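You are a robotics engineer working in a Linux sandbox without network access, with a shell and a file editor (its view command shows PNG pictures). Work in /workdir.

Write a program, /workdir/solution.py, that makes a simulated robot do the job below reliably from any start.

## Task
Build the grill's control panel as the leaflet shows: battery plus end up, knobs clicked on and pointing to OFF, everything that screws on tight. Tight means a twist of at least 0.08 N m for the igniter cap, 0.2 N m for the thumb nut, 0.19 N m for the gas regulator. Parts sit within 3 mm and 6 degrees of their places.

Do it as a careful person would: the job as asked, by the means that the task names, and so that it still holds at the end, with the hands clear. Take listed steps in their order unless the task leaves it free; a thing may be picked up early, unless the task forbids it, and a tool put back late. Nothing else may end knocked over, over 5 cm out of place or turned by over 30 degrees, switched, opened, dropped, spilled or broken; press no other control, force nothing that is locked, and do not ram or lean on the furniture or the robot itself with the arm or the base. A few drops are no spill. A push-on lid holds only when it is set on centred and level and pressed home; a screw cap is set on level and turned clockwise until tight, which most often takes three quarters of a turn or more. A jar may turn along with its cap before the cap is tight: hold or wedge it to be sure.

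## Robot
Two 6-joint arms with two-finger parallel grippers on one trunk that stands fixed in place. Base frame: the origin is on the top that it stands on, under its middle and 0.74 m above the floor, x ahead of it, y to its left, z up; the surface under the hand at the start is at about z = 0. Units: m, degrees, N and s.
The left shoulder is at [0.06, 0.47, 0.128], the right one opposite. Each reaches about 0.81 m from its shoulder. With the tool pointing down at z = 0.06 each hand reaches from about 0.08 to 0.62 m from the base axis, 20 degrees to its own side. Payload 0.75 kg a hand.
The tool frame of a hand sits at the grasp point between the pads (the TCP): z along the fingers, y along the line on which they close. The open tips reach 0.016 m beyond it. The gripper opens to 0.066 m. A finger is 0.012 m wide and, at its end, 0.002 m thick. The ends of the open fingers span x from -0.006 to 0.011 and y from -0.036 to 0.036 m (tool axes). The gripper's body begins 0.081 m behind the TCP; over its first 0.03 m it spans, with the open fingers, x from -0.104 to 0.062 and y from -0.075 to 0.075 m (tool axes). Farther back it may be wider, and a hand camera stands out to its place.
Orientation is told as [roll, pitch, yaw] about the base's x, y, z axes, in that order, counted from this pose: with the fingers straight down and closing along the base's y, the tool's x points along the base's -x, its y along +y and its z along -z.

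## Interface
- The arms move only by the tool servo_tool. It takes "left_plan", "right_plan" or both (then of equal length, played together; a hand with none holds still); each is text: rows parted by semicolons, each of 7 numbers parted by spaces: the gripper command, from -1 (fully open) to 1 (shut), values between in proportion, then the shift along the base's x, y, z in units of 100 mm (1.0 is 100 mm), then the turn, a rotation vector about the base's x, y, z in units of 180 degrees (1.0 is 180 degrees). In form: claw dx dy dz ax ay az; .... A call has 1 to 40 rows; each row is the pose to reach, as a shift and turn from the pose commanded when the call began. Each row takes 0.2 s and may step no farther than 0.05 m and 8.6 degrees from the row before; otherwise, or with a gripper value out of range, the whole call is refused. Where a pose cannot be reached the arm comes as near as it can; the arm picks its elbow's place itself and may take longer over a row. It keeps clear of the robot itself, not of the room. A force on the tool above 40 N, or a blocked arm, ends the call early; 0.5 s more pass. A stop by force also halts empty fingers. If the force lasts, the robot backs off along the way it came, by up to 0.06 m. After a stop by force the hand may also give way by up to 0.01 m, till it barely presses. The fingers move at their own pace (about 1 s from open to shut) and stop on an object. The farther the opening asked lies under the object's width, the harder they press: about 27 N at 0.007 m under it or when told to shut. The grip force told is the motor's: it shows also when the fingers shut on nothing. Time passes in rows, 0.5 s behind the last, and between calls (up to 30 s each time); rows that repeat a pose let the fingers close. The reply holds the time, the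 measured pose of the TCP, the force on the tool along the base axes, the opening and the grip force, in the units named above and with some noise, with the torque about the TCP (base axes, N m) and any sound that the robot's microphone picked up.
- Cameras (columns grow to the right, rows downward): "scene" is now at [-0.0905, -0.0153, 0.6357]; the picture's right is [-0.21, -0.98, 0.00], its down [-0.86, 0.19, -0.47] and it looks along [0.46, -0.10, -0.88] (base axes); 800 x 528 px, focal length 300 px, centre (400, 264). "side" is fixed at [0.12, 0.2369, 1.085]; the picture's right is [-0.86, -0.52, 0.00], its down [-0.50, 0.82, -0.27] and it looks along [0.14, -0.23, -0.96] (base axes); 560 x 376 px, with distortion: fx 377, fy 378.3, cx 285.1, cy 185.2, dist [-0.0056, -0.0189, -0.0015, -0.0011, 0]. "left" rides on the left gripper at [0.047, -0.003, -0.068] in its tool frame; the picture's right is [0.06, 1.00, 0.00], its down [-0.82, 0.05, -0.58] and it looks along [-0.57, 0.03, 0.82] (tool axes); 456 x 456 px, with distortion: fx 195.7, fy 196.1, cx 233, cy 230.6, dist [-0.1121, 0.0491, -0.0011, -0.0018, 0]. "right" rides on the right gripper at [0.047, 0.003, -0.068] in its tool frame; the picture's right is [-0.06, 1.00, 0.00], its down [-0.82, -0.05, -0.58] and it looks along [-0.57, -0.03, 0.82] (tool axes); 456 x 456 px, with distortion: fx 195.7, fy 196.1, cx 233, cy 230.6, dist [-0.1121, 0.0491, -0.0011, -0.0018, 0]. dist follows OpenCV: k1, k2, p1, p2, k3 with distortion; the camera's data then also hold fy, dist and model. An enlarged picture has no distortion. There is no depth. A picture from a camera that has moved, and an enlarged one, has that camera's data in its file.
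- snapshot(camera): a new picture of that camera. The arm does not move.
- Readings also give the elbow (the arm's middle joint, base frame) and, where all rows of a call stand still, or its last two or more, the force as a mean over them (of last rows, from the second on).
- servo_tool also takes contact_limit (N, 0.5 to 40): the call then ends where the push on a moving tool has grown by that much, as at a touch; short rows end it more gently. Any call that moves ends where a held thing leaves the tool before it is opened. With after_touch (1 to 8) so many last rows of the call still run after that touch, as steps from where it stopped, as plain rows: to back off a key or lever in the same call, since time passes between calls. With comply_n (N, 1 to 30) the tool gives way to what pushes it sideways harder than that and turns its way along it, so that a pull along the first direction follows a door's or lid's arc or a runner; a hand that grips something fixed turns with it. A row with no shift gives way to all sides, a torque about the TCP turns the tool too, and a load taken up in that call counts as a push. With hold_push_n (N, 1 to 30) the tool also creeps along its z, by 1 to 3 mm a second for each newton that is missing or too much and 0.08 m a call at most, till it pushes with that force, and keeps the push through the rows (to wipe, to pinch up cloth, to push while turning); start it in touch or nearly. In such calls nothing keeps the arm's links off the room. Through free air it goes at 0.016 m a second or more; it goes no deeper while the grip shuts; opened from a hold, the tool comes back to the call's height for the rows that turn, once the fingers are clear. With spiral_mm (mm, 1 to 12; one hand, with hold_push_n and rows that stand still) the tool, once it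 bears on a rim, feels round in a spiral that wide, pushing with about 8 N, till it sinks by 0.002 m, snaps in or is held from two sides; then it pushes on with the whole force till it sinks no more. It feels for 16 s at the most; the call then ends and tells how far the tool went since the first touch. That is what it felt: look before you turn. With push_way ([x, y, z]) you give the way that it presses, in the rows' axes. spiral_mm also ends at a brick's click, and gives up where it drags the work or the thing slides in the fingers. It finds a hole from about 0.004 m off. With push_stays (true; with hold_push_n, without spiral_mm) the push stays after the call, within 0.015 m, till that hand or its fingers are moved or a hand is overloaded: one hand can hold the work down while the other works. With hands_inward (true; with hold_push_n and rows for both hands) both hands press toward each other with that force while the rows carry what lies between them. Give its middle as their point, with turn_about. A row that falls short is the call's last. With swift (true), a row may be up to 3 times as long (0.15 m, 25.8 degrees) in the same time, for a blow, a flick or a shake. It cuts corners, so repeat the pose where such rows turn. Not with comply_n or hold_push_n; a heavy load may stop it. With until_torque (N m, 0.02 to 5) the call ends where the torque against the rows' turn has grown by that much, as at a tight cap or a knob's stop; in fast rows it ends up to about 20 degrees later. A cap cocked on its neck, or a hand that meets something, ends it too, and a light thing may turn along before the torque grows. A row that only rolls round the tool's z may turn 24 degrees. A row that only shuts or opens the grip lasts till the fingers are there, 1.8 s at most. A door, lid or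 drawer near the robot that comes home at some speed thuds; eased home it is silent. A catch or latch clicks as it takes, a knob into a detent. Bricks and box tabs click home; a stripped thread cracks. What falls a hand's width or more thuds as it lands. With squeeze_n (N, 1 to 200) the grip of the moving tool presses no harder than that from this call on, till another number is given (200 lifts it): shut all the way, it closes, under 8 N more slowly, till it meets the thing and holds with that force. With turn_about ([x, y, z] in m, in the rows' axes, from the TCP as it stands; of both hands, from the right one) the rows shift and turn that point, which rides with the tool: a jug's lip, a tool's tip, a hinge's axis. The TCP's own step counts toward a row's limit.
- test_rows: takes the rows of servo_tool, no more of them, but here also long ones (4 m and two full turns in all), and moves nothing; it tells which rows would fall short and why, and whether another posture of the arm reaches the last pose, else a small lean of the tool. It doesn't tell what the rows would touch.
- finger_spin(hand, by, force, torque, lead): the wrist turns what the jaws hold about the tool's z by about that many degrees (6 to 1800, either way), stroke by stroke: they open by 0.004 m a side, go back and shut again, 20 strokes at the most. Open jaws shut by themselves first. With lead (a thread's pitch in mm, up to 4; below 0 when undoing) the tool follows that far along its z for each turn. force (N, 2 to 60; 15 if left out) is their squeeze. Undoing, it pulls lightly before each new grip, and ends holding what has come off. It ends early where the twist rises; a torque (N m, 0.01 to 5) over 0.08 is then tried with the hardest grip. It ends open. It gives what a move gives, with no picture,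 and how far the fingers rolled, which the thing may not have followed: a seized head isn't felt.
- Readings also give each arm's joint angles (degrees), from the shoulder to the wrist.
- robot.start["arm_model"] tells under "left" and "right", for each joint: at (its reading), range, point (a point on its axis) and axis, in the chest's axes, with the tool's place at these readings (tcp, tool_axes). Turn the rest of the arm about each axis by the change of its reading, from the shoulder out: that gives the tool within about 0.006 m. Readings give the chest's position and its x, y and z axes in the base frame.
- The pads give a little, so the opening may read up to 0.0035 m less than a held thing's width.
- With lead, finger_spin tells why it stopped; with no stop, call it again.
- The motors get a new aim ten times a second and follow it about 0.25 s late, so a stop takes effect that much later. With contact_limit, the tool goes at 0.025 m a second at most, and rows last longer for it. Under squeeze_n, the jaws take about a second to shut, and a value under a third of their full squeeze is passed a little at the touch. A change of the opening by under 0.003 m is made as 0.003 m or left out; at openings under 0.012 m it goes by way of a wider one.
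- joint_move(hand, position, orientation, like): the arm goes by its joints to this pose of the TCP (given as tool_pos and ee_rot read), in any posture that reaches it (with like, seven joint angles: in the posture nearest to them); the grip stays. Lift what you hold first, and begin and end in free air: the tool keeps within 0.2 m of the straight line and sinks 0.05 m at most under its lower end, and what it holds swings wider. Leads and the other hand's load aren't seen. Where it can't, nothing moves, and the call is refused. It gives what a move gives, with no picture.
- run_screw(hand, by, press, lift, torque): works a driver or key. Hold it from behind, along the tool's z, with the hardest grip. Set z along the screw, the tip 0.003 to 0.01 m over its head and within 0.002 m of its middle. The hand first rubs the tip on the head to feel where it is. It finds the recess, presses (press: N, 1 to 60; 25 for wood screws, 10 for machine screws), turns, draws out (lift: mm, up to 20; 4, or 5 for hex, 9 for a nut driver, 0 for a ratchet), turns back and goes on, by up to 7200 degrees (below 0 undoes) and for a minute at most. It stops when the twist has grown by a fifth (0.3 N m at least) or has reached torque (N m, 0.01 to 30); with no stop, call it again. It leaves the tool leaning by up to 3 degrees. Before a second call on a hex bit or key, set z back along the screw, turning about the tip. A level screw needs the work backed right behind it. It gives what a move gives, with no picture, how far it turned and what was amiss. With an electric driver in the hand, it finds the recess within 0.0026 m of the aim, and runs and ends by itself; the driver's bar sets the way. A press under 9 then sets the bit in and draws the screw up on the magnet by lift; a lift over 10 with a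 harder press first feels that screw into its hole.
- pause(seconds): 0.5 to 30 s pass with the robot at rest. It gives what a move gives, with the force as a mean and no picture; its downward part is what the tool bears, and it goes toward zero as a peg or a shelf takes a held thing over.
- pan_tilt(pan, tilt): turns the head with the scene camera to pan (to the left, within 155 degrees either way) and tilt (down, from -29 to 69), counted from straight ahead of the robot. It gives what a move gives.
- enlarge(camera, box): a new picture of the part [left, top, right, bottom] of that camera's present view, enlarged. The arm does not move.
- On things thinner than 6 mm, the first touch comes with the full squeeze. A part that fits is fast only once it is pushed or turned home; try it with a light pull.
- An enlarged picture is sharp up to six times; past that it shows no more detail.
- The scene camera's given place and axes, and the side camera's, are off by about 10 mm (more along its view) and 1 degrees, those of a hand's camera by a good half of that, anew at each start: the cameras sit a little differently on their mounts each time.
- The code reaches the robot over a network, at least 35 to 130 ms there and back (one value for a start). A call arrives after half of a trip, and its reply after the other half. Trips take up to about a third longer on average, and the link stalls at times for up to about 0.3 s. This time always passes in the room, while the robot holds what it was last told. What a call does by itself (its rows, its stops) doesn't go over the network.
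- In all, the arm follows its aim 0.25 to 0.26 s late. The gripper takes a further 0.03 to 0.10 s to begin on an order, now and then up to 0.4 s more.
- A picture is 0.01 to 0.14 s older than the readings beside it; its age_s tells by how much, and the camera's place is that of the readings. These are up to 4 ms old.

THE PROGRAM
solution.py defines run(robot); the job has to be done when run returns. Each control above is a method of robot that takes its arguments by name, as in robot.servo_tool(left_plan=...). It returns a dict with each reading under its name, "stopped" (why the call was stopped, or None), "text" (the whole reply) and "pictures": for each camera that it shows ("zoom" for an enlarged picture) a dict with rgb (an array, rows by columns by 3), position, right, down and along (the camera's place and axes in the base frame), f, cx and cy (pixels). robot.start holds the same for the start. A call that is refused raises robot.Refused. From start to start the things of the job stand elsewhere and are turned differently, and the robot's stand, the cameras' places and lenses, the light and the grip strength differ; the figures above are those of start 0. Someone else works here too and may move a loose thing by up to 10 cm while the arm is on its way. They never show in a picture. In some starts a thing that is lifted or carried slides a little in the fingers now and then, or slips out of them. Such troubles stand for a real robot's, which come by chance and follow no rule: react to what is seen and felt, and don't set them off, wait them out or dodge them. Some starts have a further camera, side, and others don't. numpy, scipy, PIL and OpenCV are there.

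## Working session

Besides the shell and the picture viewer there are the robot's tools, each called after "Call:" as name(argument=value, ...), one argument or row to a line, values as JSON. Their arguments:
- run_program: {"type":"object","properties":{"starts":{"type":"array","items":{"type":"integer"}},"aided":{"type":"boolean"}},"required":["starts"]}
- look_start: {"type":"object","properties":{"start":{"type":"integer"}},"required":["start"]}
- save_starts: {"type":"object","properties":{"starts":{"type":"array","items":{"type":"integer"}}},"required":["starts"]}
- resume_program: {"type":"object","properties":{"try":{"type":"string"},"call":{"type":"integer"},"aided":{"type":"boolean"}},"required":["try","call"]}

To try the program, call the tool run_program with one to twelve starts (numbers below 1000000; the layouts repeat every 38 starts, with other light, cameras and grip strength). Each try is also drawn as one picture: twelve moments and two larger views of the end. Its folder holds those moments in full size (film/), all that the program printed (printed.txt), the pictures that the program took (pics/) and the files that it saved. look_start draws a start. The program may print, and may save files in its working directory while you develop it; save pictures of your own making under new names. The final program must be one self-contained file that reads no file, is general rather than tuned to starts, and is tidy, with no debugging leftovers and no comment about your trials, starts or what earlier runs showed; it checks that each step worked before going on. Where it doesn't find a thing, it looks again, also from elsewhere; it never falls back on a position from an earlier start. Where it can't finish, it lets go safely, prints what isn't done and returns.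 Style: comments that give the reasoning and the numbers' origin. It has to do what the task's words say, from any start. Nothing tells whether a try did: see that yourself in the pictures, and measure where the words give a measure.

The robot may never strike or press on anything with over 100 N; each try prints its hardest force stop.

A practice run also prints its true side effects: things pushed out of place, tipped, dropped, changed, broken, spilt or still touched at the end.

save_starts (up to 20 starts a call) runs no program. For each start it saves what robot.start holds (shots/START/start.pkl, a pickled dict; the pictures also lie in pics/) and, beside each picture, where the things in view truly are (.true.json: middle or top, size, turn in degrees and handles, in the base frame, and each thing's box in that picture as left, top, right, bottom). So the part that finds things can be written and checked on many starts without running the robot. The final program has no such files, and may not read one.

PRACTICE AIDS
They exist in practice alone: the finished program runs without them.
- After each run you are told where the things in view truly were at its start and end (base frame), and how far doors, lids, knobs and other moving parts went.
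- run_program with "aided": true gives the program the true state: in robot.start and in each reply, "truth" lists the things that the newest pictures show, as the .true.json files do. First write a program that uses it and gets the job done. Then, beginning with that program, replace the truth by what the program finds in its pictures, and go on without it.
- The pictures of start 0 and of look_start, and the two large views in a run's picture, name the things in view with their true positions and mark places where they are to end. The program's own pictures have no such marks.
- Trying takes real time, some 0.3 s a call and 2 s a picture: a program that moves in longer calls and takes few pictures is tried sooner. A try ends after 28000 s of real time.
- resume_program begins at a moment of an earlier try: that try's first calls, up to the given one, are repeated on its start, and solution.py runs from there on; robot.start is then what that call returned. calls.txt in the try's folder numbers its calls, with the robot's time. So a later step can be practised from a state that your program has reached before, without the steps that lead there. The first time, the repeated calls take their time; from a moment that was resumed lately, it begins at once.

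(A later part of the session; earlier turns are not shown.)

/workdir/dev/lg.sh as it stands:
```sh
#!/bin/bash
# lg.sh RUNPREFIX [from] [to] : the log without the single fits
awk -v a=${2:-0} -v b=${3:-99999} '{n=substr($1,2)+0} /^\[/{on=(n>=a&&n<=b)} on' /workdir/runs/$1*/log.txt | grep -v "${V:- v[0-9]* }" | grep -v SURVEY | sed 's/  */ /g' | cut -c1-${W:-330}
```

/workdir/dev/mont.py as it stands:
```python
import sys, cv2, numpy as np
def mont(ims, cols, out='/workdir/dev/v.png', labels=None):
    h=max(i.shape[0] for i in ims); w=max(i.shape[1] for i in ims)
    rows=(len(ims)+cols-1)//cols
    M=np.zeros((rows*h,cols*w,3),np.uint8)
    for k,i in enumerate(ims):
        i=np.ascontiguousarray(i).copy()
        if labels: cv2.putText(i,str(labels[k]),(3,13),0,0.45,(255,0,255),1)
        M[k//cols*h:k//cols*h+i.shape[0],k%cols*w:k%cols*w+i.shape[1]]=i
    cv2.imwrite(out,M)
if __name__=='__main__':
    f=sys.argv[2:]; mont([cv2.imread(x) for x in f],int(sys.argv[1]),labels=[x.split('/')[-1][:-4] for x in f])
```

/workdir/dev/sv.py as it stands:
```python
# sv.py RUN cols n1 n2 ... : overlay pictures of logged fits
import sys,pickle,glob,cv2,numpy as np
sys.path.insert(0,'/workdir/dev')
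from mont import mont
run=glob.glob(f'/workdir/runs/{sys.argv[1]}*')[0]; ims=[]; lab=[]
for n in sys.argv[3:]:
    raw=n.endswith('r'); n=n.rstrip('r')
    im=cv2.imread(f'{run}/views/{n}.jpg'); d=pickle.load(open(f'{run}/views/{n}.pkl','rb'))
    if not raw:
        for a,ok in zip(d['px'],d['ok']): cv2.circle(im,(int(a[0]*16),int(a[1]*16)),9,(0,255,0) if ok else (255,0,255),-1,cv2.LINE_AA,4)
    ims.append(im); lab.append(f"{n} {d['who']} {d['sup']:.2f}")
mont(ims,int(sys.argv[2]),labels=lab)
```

```bash
cd /workdir && V=XXX dev/lg.sh 016 148 164 | grep ' v[0-9]'; V=XXX dev/lg.sh 016 195 208 | grep ' v[0-9]';  V=XXX dev/lg.sh 016 214 241 | grep ' v[0-9]'; sed -n '196,199p' runs/016_start0/calls.txt | cut -c1-300
```

```text
[148] v37 sight_held sup 0.59 300 moved [-1.3 -0.3 1.4 0.1 0.5 -1.8]
[150] v38 sight_work sup 0.79 1264 moved [ 0.6 -0.4 -0.9 0.2 0.1 -0.1]
[150] v39 sight_held sup 0.71 283 moved [ 1.2 0.8 -0.3 0.5 -1. -0.1]
[152] v40 sight_work sup 0.8 1258 moved [ 0.1 -0. 0. -0. -0.1 0. ]
[152] v41 sight_held sup 0.84 285 moved [-0. -1.4 2.5 -0.6 0.6 2. ]
[154] v42 sight_work sup 0.77 1290 moved [ 0.1 -0.1 0.3 0. 0.1 0. ]
[154] v43 sight_held sup 0.72 295 moved [ 0.5 -0. 0.4 0.2 -0.4 0.9]
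[156] v44 sight_work sup 0.78 1250 moved [-0.2 0.2 -0.3 -0. -0. 0. ]
[156] v45 sight_held sup 0.77 298 moved [ 0.4 -0.2 -0.2 -0.4 -0.5 0.6]
[158] v46 sight_work sup 0.78 1308 moved [-0.1 -0.2 -0.5 -0.1 0. 0. ]
[158] v47 sight_held sup 0.72 295 moved [-0.6 0.2 -0.2 0.1 0.5 -0.3]
[164] v48 sight_work sup 0.72 1324 moved [ 0.1 0.1 0.7 0.1 -0.1 -0.1]
[164] v49 mount sup 0.77 360 moved [0.8 0.7 5.8 1.6 0.7 1.3]
[195] v57 sight_held sup 0.76 357 moved [-0.6 -0.3 -0.2 0. 0.3 -0. ]
[197] v58 sight_work sup 0.76 782 moved [-0.6 -3.2 -2.1 -0.1 -0.8 0.1]
[197] v59 sight_held sup 0.82 353 moved [-0.6 0.9 -0.9 2.2 0.9 -0.2]
[199] v60 sight_work sup 0.71 676 moved [-0.7 -0.8 -1. -0.4 -0.2 0.4]
[199] v61 sight_held sup 0.69 352 moved [ 0. -0.7 1.7 -1.5 -0.1 0.1]
[201] v62 sight_work sup 0.7 651 moved [-0. 0.1 0.1 -0.1 -0. -0. ]
[201] v63 sight_held sup 0.76 368 moved [-2.3 3.5 -0.3 3.8 2.6 -1.1]
[203] v64 sight_work sup 0.73 616 moved [-0.9 -0.4 -0.9 -0.5 0. 0.2]
[203] v65 sight_held sup 0.6 390 moved [-2. -1.2 1.1 0.3 2.8 -0.4]
[205] v66 sight_work sup 0.7 614 moved [ 0.5 -0.1 0.2 -0.2 -0.1 -0.1]
[205] v67 sight_held sup 0.64 475 moved [-2.3 5. 3.4 2.4 1.8 -1. ]
[207] v68 sight_work sup 0.68 581 moved [ 0.7 0.5 0.5 0.3 -0.1 -0.6]
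[207] v69 sight_held sup 0.69 519 moved [-4.4 5.2 2.1 3.2 2.2 -0.7]
[214] v70 sight_work sup 0.75 420 moved [ 0.3 0.9 0.9 0.8 0.9 -0.1]
[214] v71 mount sup 0.42 436 moved [-11.1 4.1 -1.4 -2.2 1.1 -3.3]
[218] v72 sight sup 0.74 671 moved [ 1.7 -0.3 1.5 1.1 -0.6 1. ]
[224] v73 sight sup 0.74 663 moved [ 0. 0. -0.1 0. -0.4 0.1]
[232] v74 sight_held sup 0.75 649 moved [ 0.5 -0.2 -0.6 -0.6 -2.3 0. ]
[234] v75 sight_work sup 0.63 400 moved [ 0.5 -0.3 -2.4 -0.1 0.2 -0.1]
[234] v76 sight_held sup 0.81 634 moved [-0. -0.7 0. -3.3 1.1 0.5]
[236] v77 sight_work sup 0.74 464 moved [-0.8 0. 0.1 0.6 0.6 -0.1]
[236] v78 sight_held sup 0.69 636 moved [ 1.8 2.5 -4.3 0.9 -5. -0.1]
[238] v79 sight_work sup 0.73 402 moved [ 0.5 -1. 0.6 -0.1 -0.1 -0. ]
[238] v80 sight_held sup 0.72 637 moved [ 0.1 0.5 -0. -0.1 -1.1 0. ]
[240] v81 sight_work sup 0.63 431 moved [ 0.5 -1.4 1.5 0.4 0.4 0.4]
[240] v82 sight_held sup 0.66 648 moved [-0.6 5.5 0. 1.7 1.5 -0.2]
196 249.5 s servo_tool
197 249.6 s enlarge
198 251.5 s servo_tool
199 251.6 s enlarge
```

```bash
cd /workdir && python3 dev/sv.py 016 4 37 41 49 59 61 63 67 58 74 76 78 75
```

```text
(no output)
```

View /workdir/dev/v.png

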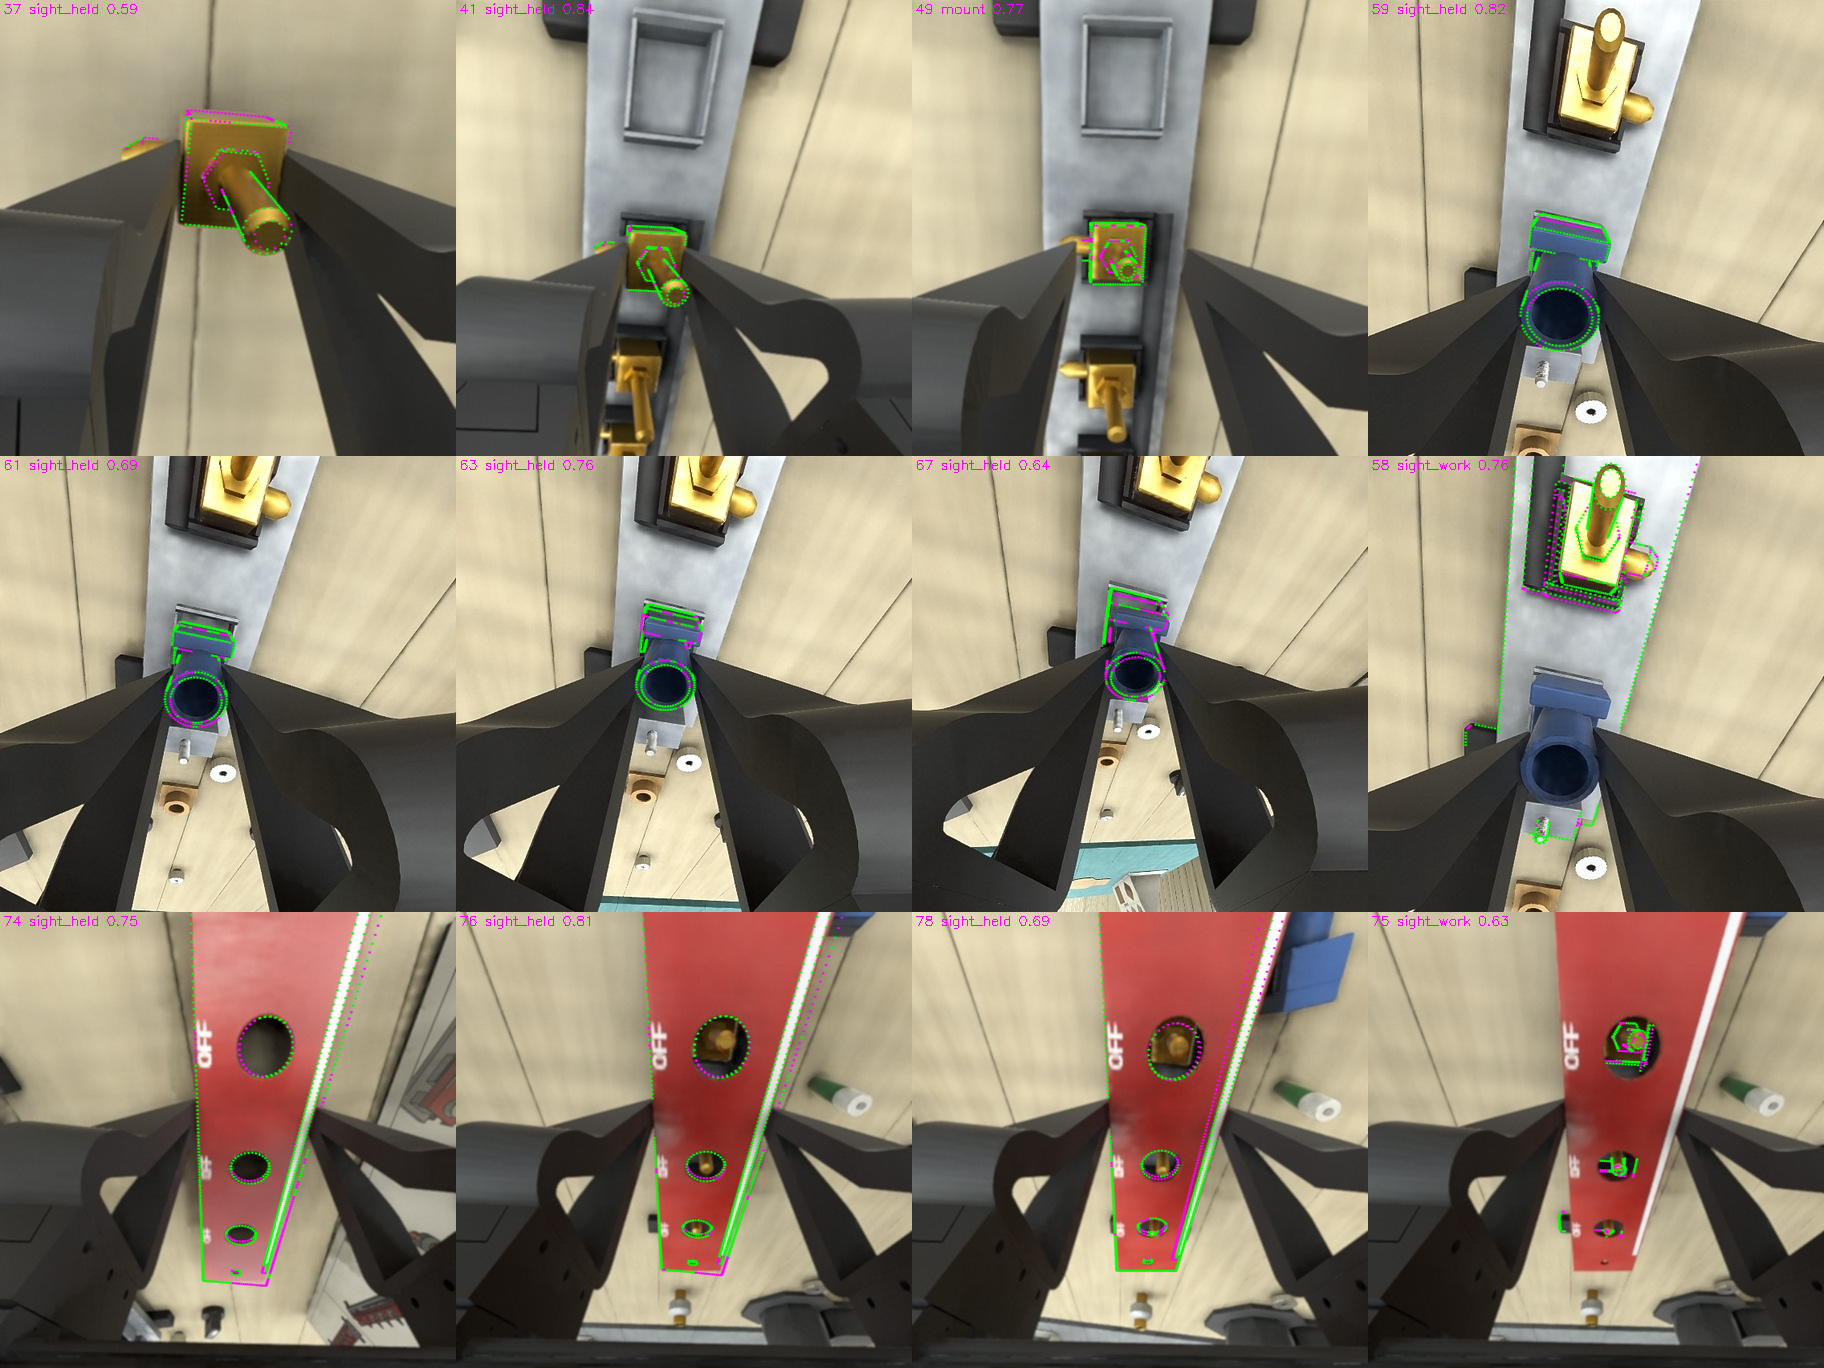

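```bash
cd /workdir && wc -l src/*.py dev/h.py && cat src/p0_head.py src/p1_shape.py
```

```text
   92 src/p0_head.py
  338 src/p1_shape.py
  191 src/p2_things.py
  257 src/p3_arm.py
  104 src/p4_bench.py
  108 src/p5_survey.py
  155 src/p6_plan.py
  179 src/p7_job.py
   69 dev/h.py
 1493 total
"""Builds the grill's control panel."""
import functools
import itertools

import cv2
import numpy as np
from scipy.optimize import least_squares
from scipy.spatial import ConvexHull
from scipy.spatial.transform import Rotation

# Lengths are in millimetres and angles in degrees throughout; only the calls to the robot convert.
# A pose is a 4 x 4 matrix.

X, Y, Z = np.eye(3)


def unit(v):
    v = np.asarray(v, float)
    return v / np.maximum(np.linalg.norm(v, axis=-1, keepdims=True), 1e-12)


def pose(at=(0, 0, 0), turn=(0, 0, 0)):
    """The pose at a point, turned by a rotation vector or a rotation matrix."""
    T = np.eye(4)
    turn = np.asarray(turn, float)
    T[:3, :3] = turn if turn.ndim == 2 else cv2.Rodrigues(np.radians(turn))[0]
    T[:3, 3] = at
    return T


def inv(T):
    return pose(-T[:3, :3].T @ T[:3, 3], T[:3, :3].T)


def carry(T, points):
    return np.asarray(points, float) @ T[:3, :3].T + T[:3, 3]


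def turn_of(R):
    return Rotation.from_matrix(R[:3, :3]).as_rotvec(degrees=True)


def gap(A, B):
    """Shift and turn, in the outer axes, that take pose A to pose B."""
    return np.r_[B[:3, 3] - A[:3, 3], turn_of(B[:3, :3] @ A[:3, :3].T)]


def moved(T, step):
    """The inverse of gap: pose T after a shift, and a turn about its own origin."""
    return pose(T[:3, 3] + step[:3], pose(turn=step[3:])[:3, :3] @ T[:3, :3])


def shifted(T, shift):
    return pose(T[:3, 3] + shift, T[:3, :3])


def yaw_of(T):
    return np.degrees(np.arctan2(T[1, 0], T[0, 0]))


def angle_between(a, b):
    return np.degrees(np.arccos(np.clip(unit(a) @ unit(b), -1, 1)))


def swing(a, b):
    """The smallest turn that takes direction a to direction b."""
    return unit(np.cross(a, b)) * angle_between(a, b)


def wrap(angle, period=360.0):
    return (angle + period / 2) % period - period / 2


def length(v):
    return float(np.linalg.norm(v))


def corners(xs, ys, zs):
    return np.array(list(itertools.product(xs, ys, zs)), float)


def euler(order, angles):
    return Rotation.from_euler(order, angles, degrees=True).as_matrix()


def spun(T, angle):
    """Pose T turned about its own z."""
    return T @ pose(turn=Z * angle)


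class Setback(Exception):
    """A step did not go as planned; the text tells what was seen or felt."""


# ---------------------------------------------------------------------------------------------
# Shapes: what a thing looks like from any side
# ---------------------------------------------------------------------------------------------

class Shape:
    """A rigid thing made of convex solids and turned profiles, kept as points along its edges
    (to fit it to a picture), points on its faces (for its colours) and planes (for what it hides)."""

    def __init__(self, step=1.5):
        self.step = step
        self.edges = np.zeros((0, 13))      # point, direction, normals of both faces, rounding
        self.walls = np.zeros((0, 16))      # point on the axis, axes (3 x 3), radius, normal (r, z), side
        self.faces = np.zeros((0, 6))       # point, normal
        self.paint = []                     # colour name of each face point
        self.solids = []                    # planes of each convex solid
        self.hulls = []                     # and its corners

    def _along(self, a, b, step=None):
        n = int(length(b - a) / (step or self.step) + 0.731)
        return a + (b - a) * ((np.arange(n) + 0.5) / max(n, 1))[:, None]

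    def _edge(self, p, t, n1, n2, rounding=0.0):
        rows = np.empty((len(p), 13))
        rows[:, :3], rows[:, 3:6], rows[:, 6:9], rows[:, 9:12], rows[:, 12] = p, t, n1, n2, rounding
        self.edges = np.vstack([self.edges, rows])

    def _face(self, p, n, paint):
        self.faces = np.vstack([self.faces, np.hstack([p, np.broadcast_to(n, p.shape)])])
        self.paint += [paint] * len(p)

    def block(self, corners):
        """A convex solid that hides what is behind it and shows no edges of its own."""
        planes = ConvexHull(corners).equations
        self.solids.append(planes[np.sort(np.unique(planes.round(3) + 0.0, axis=0, return_index=True)[1])])
        self.hulls.append(np.asarray(corners, float))
        return self.solids[-1]

    def solid(self, corners, paint, rounding=0.0):
        """The convex hull of the corners, grown by the rounding."""
        corners = np.array(corners, float)
        planes = self.block(corners)
        on = np.abs(corners @ planes[:, :3].T + planes[:, 3]) < 0.02
        for i, j in itertools.combinations(range(len(corners)), 2):
            sides = planes[on[i] & on[j], :3]
            if len(sides) == 2 and sides[0] @ sides[1] < 0.95:
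                sides = sides[np.argsort(sides @ (1.0, 2.1, 4.3))]
                self._edge(self._along(corners[i], corners[j]), unit(corners[j] - corners[i]), *sides, rounding)
        for plane, ring in zip(planes, on.T):
            n, rim = plane[:3], corners[ring]
            u = unit(rim[1] - rim[0])
            uv = np.array([u, np.cross(n, u)])
            flat = (rim - rim[0]) @ uv.T
            grid = [self._along(lo[None], hi[None], 2 * self.step)[:, 0] for lo, hi in zip(flat.min(0), flat.max(0))]
            p = rim[0] + np.reshape(list(itertools.product(*grid)), (-1, 2)) @ uv
            self._face(p[(p @ planes[:, :3].T + planes[:, 3]).max(1) < 0.05] + n * rounding, n, paint)
        planes[:, 3] -= 0.7 * rounding
        return self

    def box(self, xs, ys, zs, paint, rounding=0.0):
        spans = [(min(s) + rounding, max(s) - rounding) for s in (xs, ys, zs)]
        return self.solid(list(itertools.product(*spans)), paint, rounding)

    def turned(self, profile, paint, at=(0, 0, 0), axis=Z, hides=True):
        """A profile of (radius, height) points, listed up the outside, turned about an axis."""
        profile = np.array(profile, float)
        frame = pose(at, swing(Z, axis))
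        R = frame[:3, :3]
        way = unit(np.diff(profile, axis=0))
        normals = np.c_[way[:, 1], -way[:, 0]]

        def ring(radius, step):
            a = np.linspace(0, 2 * np.pi, max(8, int(2 * np.pi * radius / step)), endpoint=False)
            return np.c_[np.cos(a), np.sin(a), 0 * a]

        for (r, h), before, after in zip(profile[1:-1], normals[:-1], normals[1:]):
            out = ring(r, self.step)
            self._edge(carry(frame, out * r + Z * h), np.cross(Z, out) @ R.T,
                       *[(out * n[0] + Z * n[1]) @ R.T for n in (before, after)])
        paints = [paint] * len(way) if isinstance(paint, str) else paint
        for a, b, n, name in zip(profile[:-1], profile[1:], normals, paints):
            for r, h in self._along(a, b, 2 * self.step):
                out = ring(r, 2 * self.step)
                self._face(carry(frame, out * r + Z * h), (out * n[0] + Z * n[1]) @ R.T, name)
            if n[0] > 0.05:
                rows = [np.r_[carry(frame, Z * h), R.T.ravel(), r, n, side]
                        for r, h in self._along(a, b) for side in (-1, 1)]
                self.walls = np.vstack([self.walls] + rows)
                if hides:
                    out = ring(2.0, 1.0)
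                    self.block(carry(frame, np.vstack([out * r + Z * h for r, h in (a, b)])))
        return self

    def line(self, points, normal):
        """A drawn outline that shows from the normal's side."""
        points = np.array(points, float)
        for a, b in zip(points[:-1], points[1:]):
            self._edge(self._along(a, b), unit(b - a), normal, normal)
        return self

    def stripe(self, xs, ys, z, paint, edges=True):
        """A stripe on a top face."""
        (x0, x1), (y0, y1) = xs, ys
        inset = (x1 - x0 > y1 - y0) * np.array([0, (y1 - y0) / 2, 0]) + (x1 - x0 <= y1 - y0) * X * (x1 - x0) / 2
        self._face(self._along((x0, y0, z) + inset, (x1, y1, z) - inset), Z, paint)
        return self.line([(x0, y0, z), (x1, y0, z), (x1, y1, z), (x0, y1, z), (x0, y0, z)], Z) if edges else self

    def add(self, other, T):
        """Takes in another shape that stands at pose T."""
        def placed(rows, vectors):
            rows = rows.copy()
            for k in range(0, 3 * vectors, 3):
                rows[:, k:k + 3] = rows[:, k:k + 3] @ T[:3, :3].T + (T[:3, 3] if k == 0 else 0)
            return rows

        self.edges = np.vstack([self.edges, placed(other.edges, 4)])
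        self.walls = np.vstack([self.walls, placed(other.walls, 4)])
        self.faces = np.vstack([self.faces, placed(other.faces, 2)])
        self.hulls = self.hulls + [carry(T, hull) for hull in other.hulls]
        self.paint = self.paint + other.paint
        self.solids = self.solids + [planes @ inv(T) for planes in other.solids]
        return self

    def bounds(self, margin=0.0):
        """The corners of the box around it."""
        points = np.vstack(self.hulls)
        return corners(*zip(points.min(0) - margin, points.max(0) + margin))

    def cloud(self):
        """Points all over it, about 5 mm apart."""
        points = np.vstack(self.hulls + [self.edges[:, :3], self.faces[:, :3]])
        return points[np.unique(np.round(points / 5), axis=0, return_index=True)[1]]

    def distance(self, points):
        """How far each point lies outside, at the least."""
        return np.min([(planes[:, :3] @ points.T + planes[:, 3:]).max(0) for planes in self.solids], axis=0)

    def outline(self, eye):
        """Points and directions of the edges that face an eye, and which of them these are."""
        p, t, n1, n2, rounding = np.split(self.edges, [3, 6, 9, 12], axis=1)
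        to_eye = unit(eye - p)
        f1, f2 = (n1 * to_eye).sum(1), (n2 * to_eye).sum(1)
        # A rounded edge shows where its surface turns away from the eye, or else at its middle.
        limb = unit(np.cross(t, to_eye))
        limb *= np.sign((limb * (n1 + n2)).sum(1))[:, None]
        crease = np.minimum(f1, f2) > 0
        p = p + rounding * np.where(crease[:, None], unit(n1 + n2), limb)
        shows = (np.maximum(f1, f2) > 0) & ~(crease & (rounding[:, 0] > 0.9))
        # A turned wall shows where it is seen edge on.
        centre, ex, ey, ez, r, nr, nz, side = np.split(self.walls, [3, 6, 9, 12, 13, 14, 15], axis=1)
        cx, cy, cz = (((eye - centre) * e).sum(1, keepdims=True) for e in (ex, ey, ez))
        cosine = (r - nz * cz / nr) / np.maximum(np.hypot(cx, cy), 1e-6)
        a = np.arctan2(cy, cx) + side * np.arccos(np.clip(cosine, -1, 1))
        out = np.cos(a) * ex + np.sin(a) * ey
        return (np.vstack([p, centre + r * out]), np.vstack([t, nr * ez - nz * out]),
                np.r_[shows, np.abs(cosine[:, 0]) < 0.98])

    def hides(self, eye, points, margin=-0.25):
        """Which points lie behind one of the solids, these grown by the margin."""
        hidden = np.zeros(len(points), bool)
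        rays = (points - eye).T
        for planes in self.solids:
            height = (planes[:, :3] @ eye + planes[:, 3] - margin)[:, None]
            rate = planes[:, :3] @ rays
            cut = -height / np.where(rate == 0, 1e-9, rate)
            enter = np.where(rate < 0, cut, 0).max(0)
            leave = np.where(rate >= 0, cut, 1).min(0)
            hidden |= enter < leave
        return hidden


# ---------------------------------------------------------------------------------------------
# Pictures, and fitting a shape to them
# ---------------------------------------------------------------------------------------------

SHRINK = 3      # searches run on a grid this many pixels wide


class View:
    """An enlarged (hence undistorted) picture with its camera's pose."""

    def __init__(self, picture, camera):
        self.rgb = np.asarray(picture["rgb"])
        self.smooth = cv2.GaussianBlur(self.rgb.astype(np.float32), (0, 0), 0.9)
        self.camera = camera
        self.f = float(picture["f"])
        self.centre = np.array([picture["cx"], picture["cy"]], float) - 0.5
        self.size = np.array(self.rgb.shape[1::-1])

    def edge_field(self):
        """The direction of the edge at each place of a coarse grid, as a vector at twice its angle."""
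        small = cv2.resize(self.smooth, None, fx=1 / SHRINK, fy=1 / SHRINK, interpolation=cv2.INTER_AREA)
        gx, gy = (cv2.Sobel(small, cv2.CV_32F, *d) / 8 for d in ((1, 0), (0, 1)))
        strength = (gx * gx + gy * gy).sum(2) + 40.0
        return np.dstack([(gx * gx - gy * gy).sum(2), 2 * (gx * gy).sum(2)]) / strength[..., None]

    def tint(self):
        """Red over blue, green over both, and brightness, as logarithms: a colour cast only shifts them."""
        r, g, b = np.moveaxis(np.log(self.smooth + 6), -1, 0)
        return np.dstack([r - b, g - (r + b) / 2, (r + g + b) / 3])

    def project(self, points):
        p = carry(inv(self.camera), points)
        return self.centre + self.f * p[..., :2] / np.maximum(p[..., 2:], 1.0)

    def at_height(self, pixels, z):
        rays = (np.asarray(pixels) - self.centre) / self.f @ self.camera[:3, :2].T + self.camera[:3, 2]
        return self.camera[:3, 3] + rays * (z - self.camera[2, 3]) / rays[..., 2:]

    def silhouette(self, shape, T, margin=0.0):
        """The pixels that a shape at pose T covers, grown by a margin in millimetres."""
        mask = np.zeros(self.rgb.shape[:2], np.uint8)
        for hull in shape.hulls:
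            points = carry(T, hull)
            depth = carry(inv(self.camera), points)[:, 2]
            if depth.min() > 20:
                rim = cv2.convexHull(np.round(np.clip(self.project(points), -2e4, 2e4)).astype(np.int32))
                cv2.fillConvexPoly(mask, rim, 1)
                cv2.polylines(mask, [rim], True, 1, 1 + int(2 * margin * self.f / depth.mean()))
        return mask > 0

    def covers(self, pixels, border=2):
        return ((pixels > border) & (pixels < self.size - 1 - border)).all(-1)

    def unhidden(self, shape, T, points, others):
        """Which points of a shape at pose T are in the picture and behind nothing."""
        eye = self.camera[:3, 3]
        world = carry(T, points)
        index = np.flatnonzero(self.covers(self.project(world)))
        index = index[~shape.hides(carry(inv(T), eye), points[index])]
        for other, where, margin in others:
            back = inv(where)
            index = index[~other.hides(carry(back, eye), carry(back, world[index]), margin)]
        return index

    def outline(self, shape, T, others=()):
        """The visible edge points of a shape at pose T, and their directions, in its own frame."""
        p, t, shows = shape.outline(carry(inv(T), self.camera[:3, 3]))
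        index = np.flatnonzero(shows)
        index = index[self.unhidden(shape, T, p[index], others)]
        return p[index], t[index], index

    def across(self, T, p, t):
        """Pixels of edge points, and the direction across the edge at each."""
        pixels = self.project(carry(T, p))
        along = unit(self.project(carry(T, p + 0.1 * t)) - pixels)
        return pixels, np.c_[-along[:, 1], along[:, 0]]

    def find_edges(self, pixels, normals, reach):
        """For each pixel, how far along its normal a colour step lies, and how clear it is (0 to 1)."""
        steps = np.arange(-int(reach) - 3, int(reach) + 4, dtype=float)
        line = pixels[:, None] + steps[:, None] * normals[:, None]
        profile = 0
        for aside in (-2, 0, 2):
            grid = (line + aside * normals[:, None, ::-1] * (1, -1)).astype(np.float32)
            profile = profile + cv2.remap(self.smooth, grid, None, cv2.INTER_LINEAR, borderMode=cv2.BORDER_REPLICATE)
        slope = np.linalg.norm(profile[:, 2:] - profile[:, :-2], axis=2) / 6
        before, here, after = slope[:, :-2], slope[:, 1:-1], slope[:, 2:]
        offset = steps[2:-2] + np.clip(0.5 * (before - after) / np.minimum(before - 2 * here + after, -1e-6), -0.5, 0.5)
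        # Grain gives slopes of about 1.5 grey levels a pixel; true edges give 5 to 100.
        clear = np.where((here >= before) & (here > after), here ** 2 / (here ** 2 + 30.0), 0) * (here > 2.0)
        best = np.argmax(clear * here ** 0.3 * np.exp(-(offset / reach) ** 2), axis=1)
        rows = np.arange(len(pixels))
        return offset[rows, best], clear[rows, best]


class Fit:
    """A fitted pose; support is the share of the expected edges that were found at it."""

    def __init__(self, T, support, count, information):
        self.T, self.support, self.count, self.information = T, support, count, information


def fit(shape, T, views, spread, others=(), reaches=(12, 8, 5, 3, 2.5, 2), expected=None):
    """Moves a shape from pose T until its edges lie on those of the pictures (Gauss-Newton).
    spread tells how far each shift and turn, in the outer axes, may lie from the expected pose."""
    expected = T if expected is None else expected
    prior = np.diag(1 / np.square(np.array(spread, float)))
    information, support, count = prior, 0.0, 0
    for reach in reaches:
        rows, misses, weights = [], [], []
        for view, part in zip(views, shape if isinstance(shape, list) else itertools.repeat(shape)):
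            p, t, _ = view.outline(part, T, others)
            if len(p) == 0:
                continue
            pixels, normals = view.across(T, p, t)
            offset, clear = view.find_edges(pixels, normals, reach)
            world = carry(T, p)
            q = carry(inv(view.camera), world)
            pull = np.c_[normals, -(normals * q[:, :2]).sum(1) / q[:, 2]] * view.f / q[:, 2:]
            pull = pull @ view.camera[:3, :3].T
            rows.append(np.c_[pull, np.radians(np.cross(world - T[:3, 3], pull))])
            misses.append(offset)
            weights.append(clear)
        if not rows:
            return Fit(T, 0.0, 0, prior)
        J, miss, clear = np.vstack(rows), np.concatenate(misses), np.concatenate(weights)
        step, drift = np.zeros(6), gap(expected, T)
        for scale in np.geomspace(reach, max(reach / 4, 0.8), 5):
            # Neighbouring points err alike, so each counts as if it were good to about 2 pixels.
            weight = clear / (1 + ((miss - J @ step) / scale) ** 2) ** 2 / 4
            information = J.T @ (J * weight[:, None]) + prior
            step = np.linalg.solve(information, J.T @ (weight * miss) - prior @ drift)
        T = moved(T, step)
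        support, count = float(np.mean(np.minimum(2 * clear, 1) * (np.abs(miss - J @ step) < 1.6))), len(miss)
    return Fit(T, support, count, information)


def search(shape, T, view, reach, others=()):
    """Slides a shape's outline over a picture, by up to reach millimetres. Returns how well the
    edge directions agree at the best place (0 to 1), and the pose moved there."""
    p, t, _ = view.outline(shape, T, others)
    if len(p) < 10:
        return 0.0, T
    pixels, n = view.across(T, p, t)
    middle = carry(T, p.mean(0))
    cells = np.round((pixels + 0.5) / SHRINK - 0.5).astype(int)
    low, high = cells.min(0), cells.max(0) + 1
    pad = int(min(reach * view.f / length(middle - view.camera[:3, 3]), 400) / SHRINK) + 1
    pattern = np.zeros((*(high - low)[::-1], 2), np.float32)
    np.add.at(pattern, tuple((cells - low).T[::-1]), np.c_[n[:, 0] ** 2 - n[:, 1] ** 2, 2 * n[:, 0] * n[:, 1]])
    field = np.pad(view.edge_field, ((pad, pad + 1), (pad, pad + 1), (0, 0)))
    score = cv2.matchTemplate(field[low[1]:high[1] + 2 * pad, low[0]:high[0] + 2 * pad], pattern, cv2.TM_CCORR)
    _, best, _, at = cv2.minMaxLoc(score)
    there = view.at_height(view.project(middle) + (np.array(at) - pad) * SHRINK, middle[2])
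    return best / len(p), shifted(T, there - middle)


def locate(shape, guesses, view, reach, spread, others=(), tries=3):
    """The best fit near any of the guessed poses."""
    found = sorted((search(shape, T, view, reach, others) for T in guesses), key=lambda each: -each[0])
    # A far shift changes the perspective, so the search is made once more from where it ended.
    starts = [search(shape, T, view, reach / 4, others)[1] for _, T in found[:tries]]
    return max((fit(shape, T, [view], spread, others) for T in starts), key=lambda each: each.support)
```

```bash
cd /workdir && cat src/p2_things.py
```

```text
# ---------------------------------------------------------------------------------------------
# The things of the job. Sizes were measured by fitting these shapes to enlarged pictures. Each
# has its origin under its middle; the manifold's x runs to the igniter's end, its y away from the pipe.
# ---------------------------------------------------------------------------------------------

def manifold_shape():
    shape = Shape(2).box((-200, 200), (-33.44, 33.44), (12.71, 20.69), "steel", 1 / 2)
    for side in (-1, 1):
        shape.box((side * 151.25, side * 181.01), (-55, 55), (0, 12.05), "black", 2)
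    shape.box((-186.75, -161.02), (-26.57, 13.15), (20.69, 40.31), "black", 2)
    shape.turned([(5.87, 40.31), (5.87, 52.81), (5.01, 53.67), (0, 53.67)], "brass", at=(-173.96, 0.01, 0))
    shape.turned([(5.38, -160), (5.38, 79.44), (0, 79.44)], "black", at=(0, -20.30, 26.22), axis=X)
    for x in (-111.32, 176.12):
        shape.box((x - 9.93, x + 9.93), (0.01 - 17.66, 0.01 + 17.66), (20.69, 55.86), "steel", 2 / 3)
        shape.turned([(2.93, 55.86), (2.93, 69.74), (1.94, 70.73), (0, 70.73)], "steel", at=(x, 0.01, 0))

    def wall(x, inward, half, span, top, paint):
        section = [(0, 20.69), (3.36, 20.69), (3.36, top), (1.51, top), (0, top - 2.18)]
        shape.solid([(x, 0.01, z) - inward * (half + out) + np.cross(Z, inward) * end
                     for out, z in section for end in span], paint)

    for x, (long, wide, top, paint) in [(x, (12.61, 12.61, 33.75, "black")) for x in (-58.81, 2.44, 63.64)] + [
            (129.31, (16.58, 13.61, 30.96, "steel"))]:
        for inward in (X, -X):
            wall(x, inward, long, (-wide - 3.36, wide + 3.36), top, paint)
        wall(x, Y, wide, (-long, long), top, paint)
        for span in [(-long, -5.55), (5.55, long)] if paint == "black" else [(-long, long)]:
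            wall(x, -Y, wide, span, top, paint)
    return shape


def valve_shape():
    shape = Shape(1).box((-11.57, 11.57), (-10.51, 10.51), (0, 25.68), "brass", 3 / 4)
    shape.solid([(6.88 * np.sin(a), 6.88 * np.cos(a), z) for a in np.radians(np.arange(0, 360, 60))
                 for z in (25.68, 29.84)], "brass")
    shape.turned([(3.39, 29.84), (3.39, 60.30), (2.05, 62), (0, 62)], "brass")
    return shape.turned([(4.39, 10.51), (4.39, 20.93), (1.88, 24.78), (0, 24.78)], "brass", at=(0, 0, 7.53), axis=Y)


def igniter_shape():
    shape = Shape(1).box((-16, 16), (-12.74, 12.74), (0, 9.99), "blue", 3 / 4)
    for side in (-1, 1):
        shape.box((side * 8.96, side * 16), (-12.74, 12.74), (0, 25.28), "blue", 3 / 4)
    return shape.turned([(10.28, 9.99), (10.28, 51.35), (8.56, 51.35), (7.75, 49.61)], "blue")


def panel_shape():
    shape = Shape(2)
    holes = [(-143.71, 4.01), (-91.21, 11.01), (-30.01, 11.01), (31.21, 11.01), (96.91, 11.71), (143.72, 4.01)]
    for x, radius in holes:
        shape.turned([(radius + 1, 14), (radius, 14), (radius, 11.51), (radius + 1, 11.51)], "red", (x, 0.01, 0),
                     hides=False)
    ends = [-162] + [x + side * radius for x, radius in holes for side in (-1, 1)] + [162]
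    for span in zip(ends[::2], ends[1::2]):
        shape.block(corners(span, (-13, 13), (11.51, 14)))
    for side in (-1, 1):
        shape.block(corners((-162, 162), (side * 13, side * 29.01), (11.51, 14)))
        shape.block(corners((-162, 162), (side * 26.51, side * 29.01), (0, 14)))
        shape.line([(-162, side * 29.01, 14), (162, side * 29.01, 14)], Z)
        shape.line([(-162, side * 29.01, 0), (162, side * 29.01, 0)], side * Y)
        shape.line([(side * 162, -29.01, 14), (side * 162, 29.01, 14)], Z)
        shape.stripe((-150, 150), (side * 16, side * 16), 14, "red", edges=False)
    return shape.stripe((-140.01, 140.02), (-25.51, -22.01), 14, "white")


def nut_shape():
    return Shape(1).turned([(0, 0), (8.48, 0), (8.48, 4.37), (12.16, 4.37), (12.16, 14.34), (4.00, 14.34),
                            (3.41, 13.81)], ["steel"] * 4 + ["white", "steel"])


def bezel_shape():
    return Shape(1).turned([(0, 0), (10.01, 0), (10.01, 5.86), (21.07, 5.86), (21.07, 13.90), (5.71, 13.90),
                            (5.31, 12.61)], ["steel"] * 4 + ["white", "steel"])


def knob_shape():
    shape = Shape(1).turned([(0, 0), (16.85, 0), (16.85, 7.18), (0, 7.18)], "black")
    shape.box((-7.01, 7.01), (-16.38, 16.38), (5, 25.74), "black", 2.50)
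    return shape.stripe((-1.70, 1.70), (1.87, 15.58), 25.74, "white")


def battery_shape():
    return Shape(1).turned([(0, 0), (6.86, 0), (6.86, 33.24), (6.86, 48.14), (2.27, 48.14), (2.27, 50), (0, 50)],
                           ["steel", "green", "steel", "white", "white", "white"])


def cap_shape():
    return Shape(1).turned([(0, 2.41), (14.40, 2.41), (14.40, 25.01), (8.96, 25.01), (8.96, 29), (0, 29)],
                           ["black", "black", "black", "red", "red"])


def regulator_shape():
    return Shape(1).turned([(0, 0), (12.01, 0), (12.01, 14.51), (23.01, 21.01), (23.01, 34.01), (12.41, 41.51),
                            (12.41, 53.51), (9.21, 53.51), (8.61, 51.51)],
                           ["brass", "brass", "steel", "steel", "steel", "brass", "brass", "brass"])


def stand_shape():
    shape = Shape(1).box((-20.01, 20.01), (-20.02, 20.02), (0, 4.01), "wood")
    return shape.turned([(11.01, 4.01), (11.01, 20.01), (8.01, 20.01), (7.51, 18.01)], "wood")


def leaflet_shape():
    """The leaflet leans back by 30 degrees; its origin is the middle of its foot."""
    sheet = Shape(5).box((-210, 210), (0, 300), (-3, 0), "paper")
    for x in np.linspace(-201, 201, 5):
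        sheet.line([(x, 9, 0), (x, 270, 0)], Z)
    for y in np.linspace(9, 270, 4):
        sheet.line([(-201, y, 0), (201, y, 0)], Z)
    return Shape().add(sheet, pose(turn=X * 60))


def robot_shape():
    """The head's post, which leans back, and the arms' bases."""
    shape = Shape(5).turned([(56, 0), (56, 12), (45, 12), (45, 45), (0, 45)], "black")
    shape.turned([(26, 0), (26, 300)], "black", axis=(-0.3, 0, 1))
    for y in (-470, 470):
        shape.turned([(108, 0), (108, 10), (72, 10), (72, 85), (50, 85), (50, 170), (0, 170)], "black", at=(60, y, 0))
        shape.box((-140, 0), (y - 60, y + 60), (0, 70), "black")
    return shape


@functools.lru_cache(maxsize=None)
def hand_shape(width):
    """The room that the hand takes up, in the tool's frame: fingers, rail, camera, bracket and wrist."""
    shape = Shape()
    rings = [((-2, 8), (0, 2), 16), ((-10, 14), (0, 12), -6), ((-25, 24), (6, 27), -50), ((-25, 24), (6, 28), -81)]
    rings = [corners(xs, ys, [z]) + Y * width / 2 for xs, ys, z in rings]
    for side in (-1, 1):
        shape.block(np.vstack(rings[:2]) * (1, side, 1))
        shape.block(np.vstack(rings[1:]) * (1, side, 1))
    for spans in [((-38, 38), (-75, 75), (-81, -111)), ((45, 70), (-14, 14), (-55, -111)),
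                  ((-104, 0), (-26, 26), (-83, -135)), ((-40, 40), (-40, 40), (-111, -235))]:
        shape.block(corners(*spans))
    return shape


@functools.lru_cache(maxsize=None)
def fingers_shape(width):
    """The edges of both fingers that the hand's camera sees, in the tool's frame, and what they hide."""
    shape = Shape(0.6)
    rim = np.array([(13.71, 13.95, -11.82), (8.03, 1.65, 16.23), (8.03, 0.05, 16.23), (-1.70, -0.07, 15.91),
                    (-25.59, 6.62, -49.48)])
    window = np.array([(4.83, 3.55, -17.74), (1.86, 1.82, -1.20), (-15.68, 6.72, -49.56)])
    root = np.array([(24, 6.7, -50), (24, 26, -50), (-24, 26, -50), (-1.7, 1.65, 16)])
    for side in (-1, 1):
        placed = [(points + Y * width / 2) * (1, side, 1) for points in (rim, window, root)]
        shape.line(placed[0], unit(X - Z)).line(placed[1], unit(X - Z))
        shape.block(np.vstack(placed))
    return shape


MANIFOLD, LEAFLET, ROBOT = manifold_shape(), leaflet_shape(), robot_shape()


class Kind:
    """A kind of part, and how it is handled.
    period: the turn after which it looks the same (0 if round); seats: its places on the manifold;
    grips: (turn of the hand, width, height of the fingertips above its foot);
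    mouth: how far above its place it first meets the work; torque: what is tight, if it screws on."""

    def __init__(self, name, shape, period, seats=(), grips=(), mouth=0.0, torque=0.0, clicks=False):
        self.name, self.shape, self.period, self.grips = name, shape, period, grips
        self.seats = [pose((x, 0, z)) for x, z in seats]
        self.mouth, self.torque, self.clicks = mouth, torque, clicks
        self.height = shape.bounds()[:, 2].max()
        self.radius = np.linalg.norm(shape.cloud[:, :2], axis=1).max()
        self.turns = np.array([pose(turn=Z * yaw) for yaw in range(0, 360, period or 15)])


STEMS, POCKET, STUDS, INLET = (-58.8, 2.4, 63.6), 129.3, (-111.3, 176.1), -174.0
VALVE = Kind("valve", valve_shape(), 360, [(x, 20.7) for x in STEMS],
             [(90, 23.5, 16), (270, 23.5, 16), (0, 21.5, 16), (180, 21.5, 16)], 13)
IGNITER = Kind("igniter", igniter_shape(), 180, [(POCKET, 20.7)], [(yaw, 20.5, 32) for yaw in range(0, 360, 15)], 10)
PANEL = Kind("panel", panel_shape(), 360, [(32.4, 44.4)], [(0, 58, 3), (180, 58, 3)], 17)
NUT = Kind("thumb nut", nut_shape(), 0, [(x, 58.4) for x in STUDS], [(0, 24.5, 5)], 12, torque=0.2)
BEZEL = Kind("bezel", bezel_shape(), 0, [(x, 52.5) for x in STEMS], [(0, 42, 7.5)], 30)
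KNOB = Kind("knob", knob_shape(), 360, [(x, 67) for x in STEMS],
            [(90, 14, 11), (270, 14, 11), (0, 33, 11), (180, 33, 11)], 16, clicks=True)
BATTERY = Kind("battery", battery_shape(), 0, [(POCKET, 30.7)], [(0, 14, 43)], 41)
CAP = Kind("igniter cap", cap_shape(), 0, [(POCKET, 58.4)], [(0, 29, 12)], 12, torque=0.08)
REGULATOR = Kind("regulator", regulator_shape(), 0, [(INLET, 40.3)], [(0, 46, 22)], 13, torque=0.19)
STAND = Kind("stand", stand_shape(), 90)
LEAFLET_ORDER = [VALVE, IGNITER, PANEL, NUT, BEZEL, KNOB, BATTERY, CAP, REGULATOR]


class Thing:
    def __init__(self, kind, T):
        self.kind, self.T = kind, T
```

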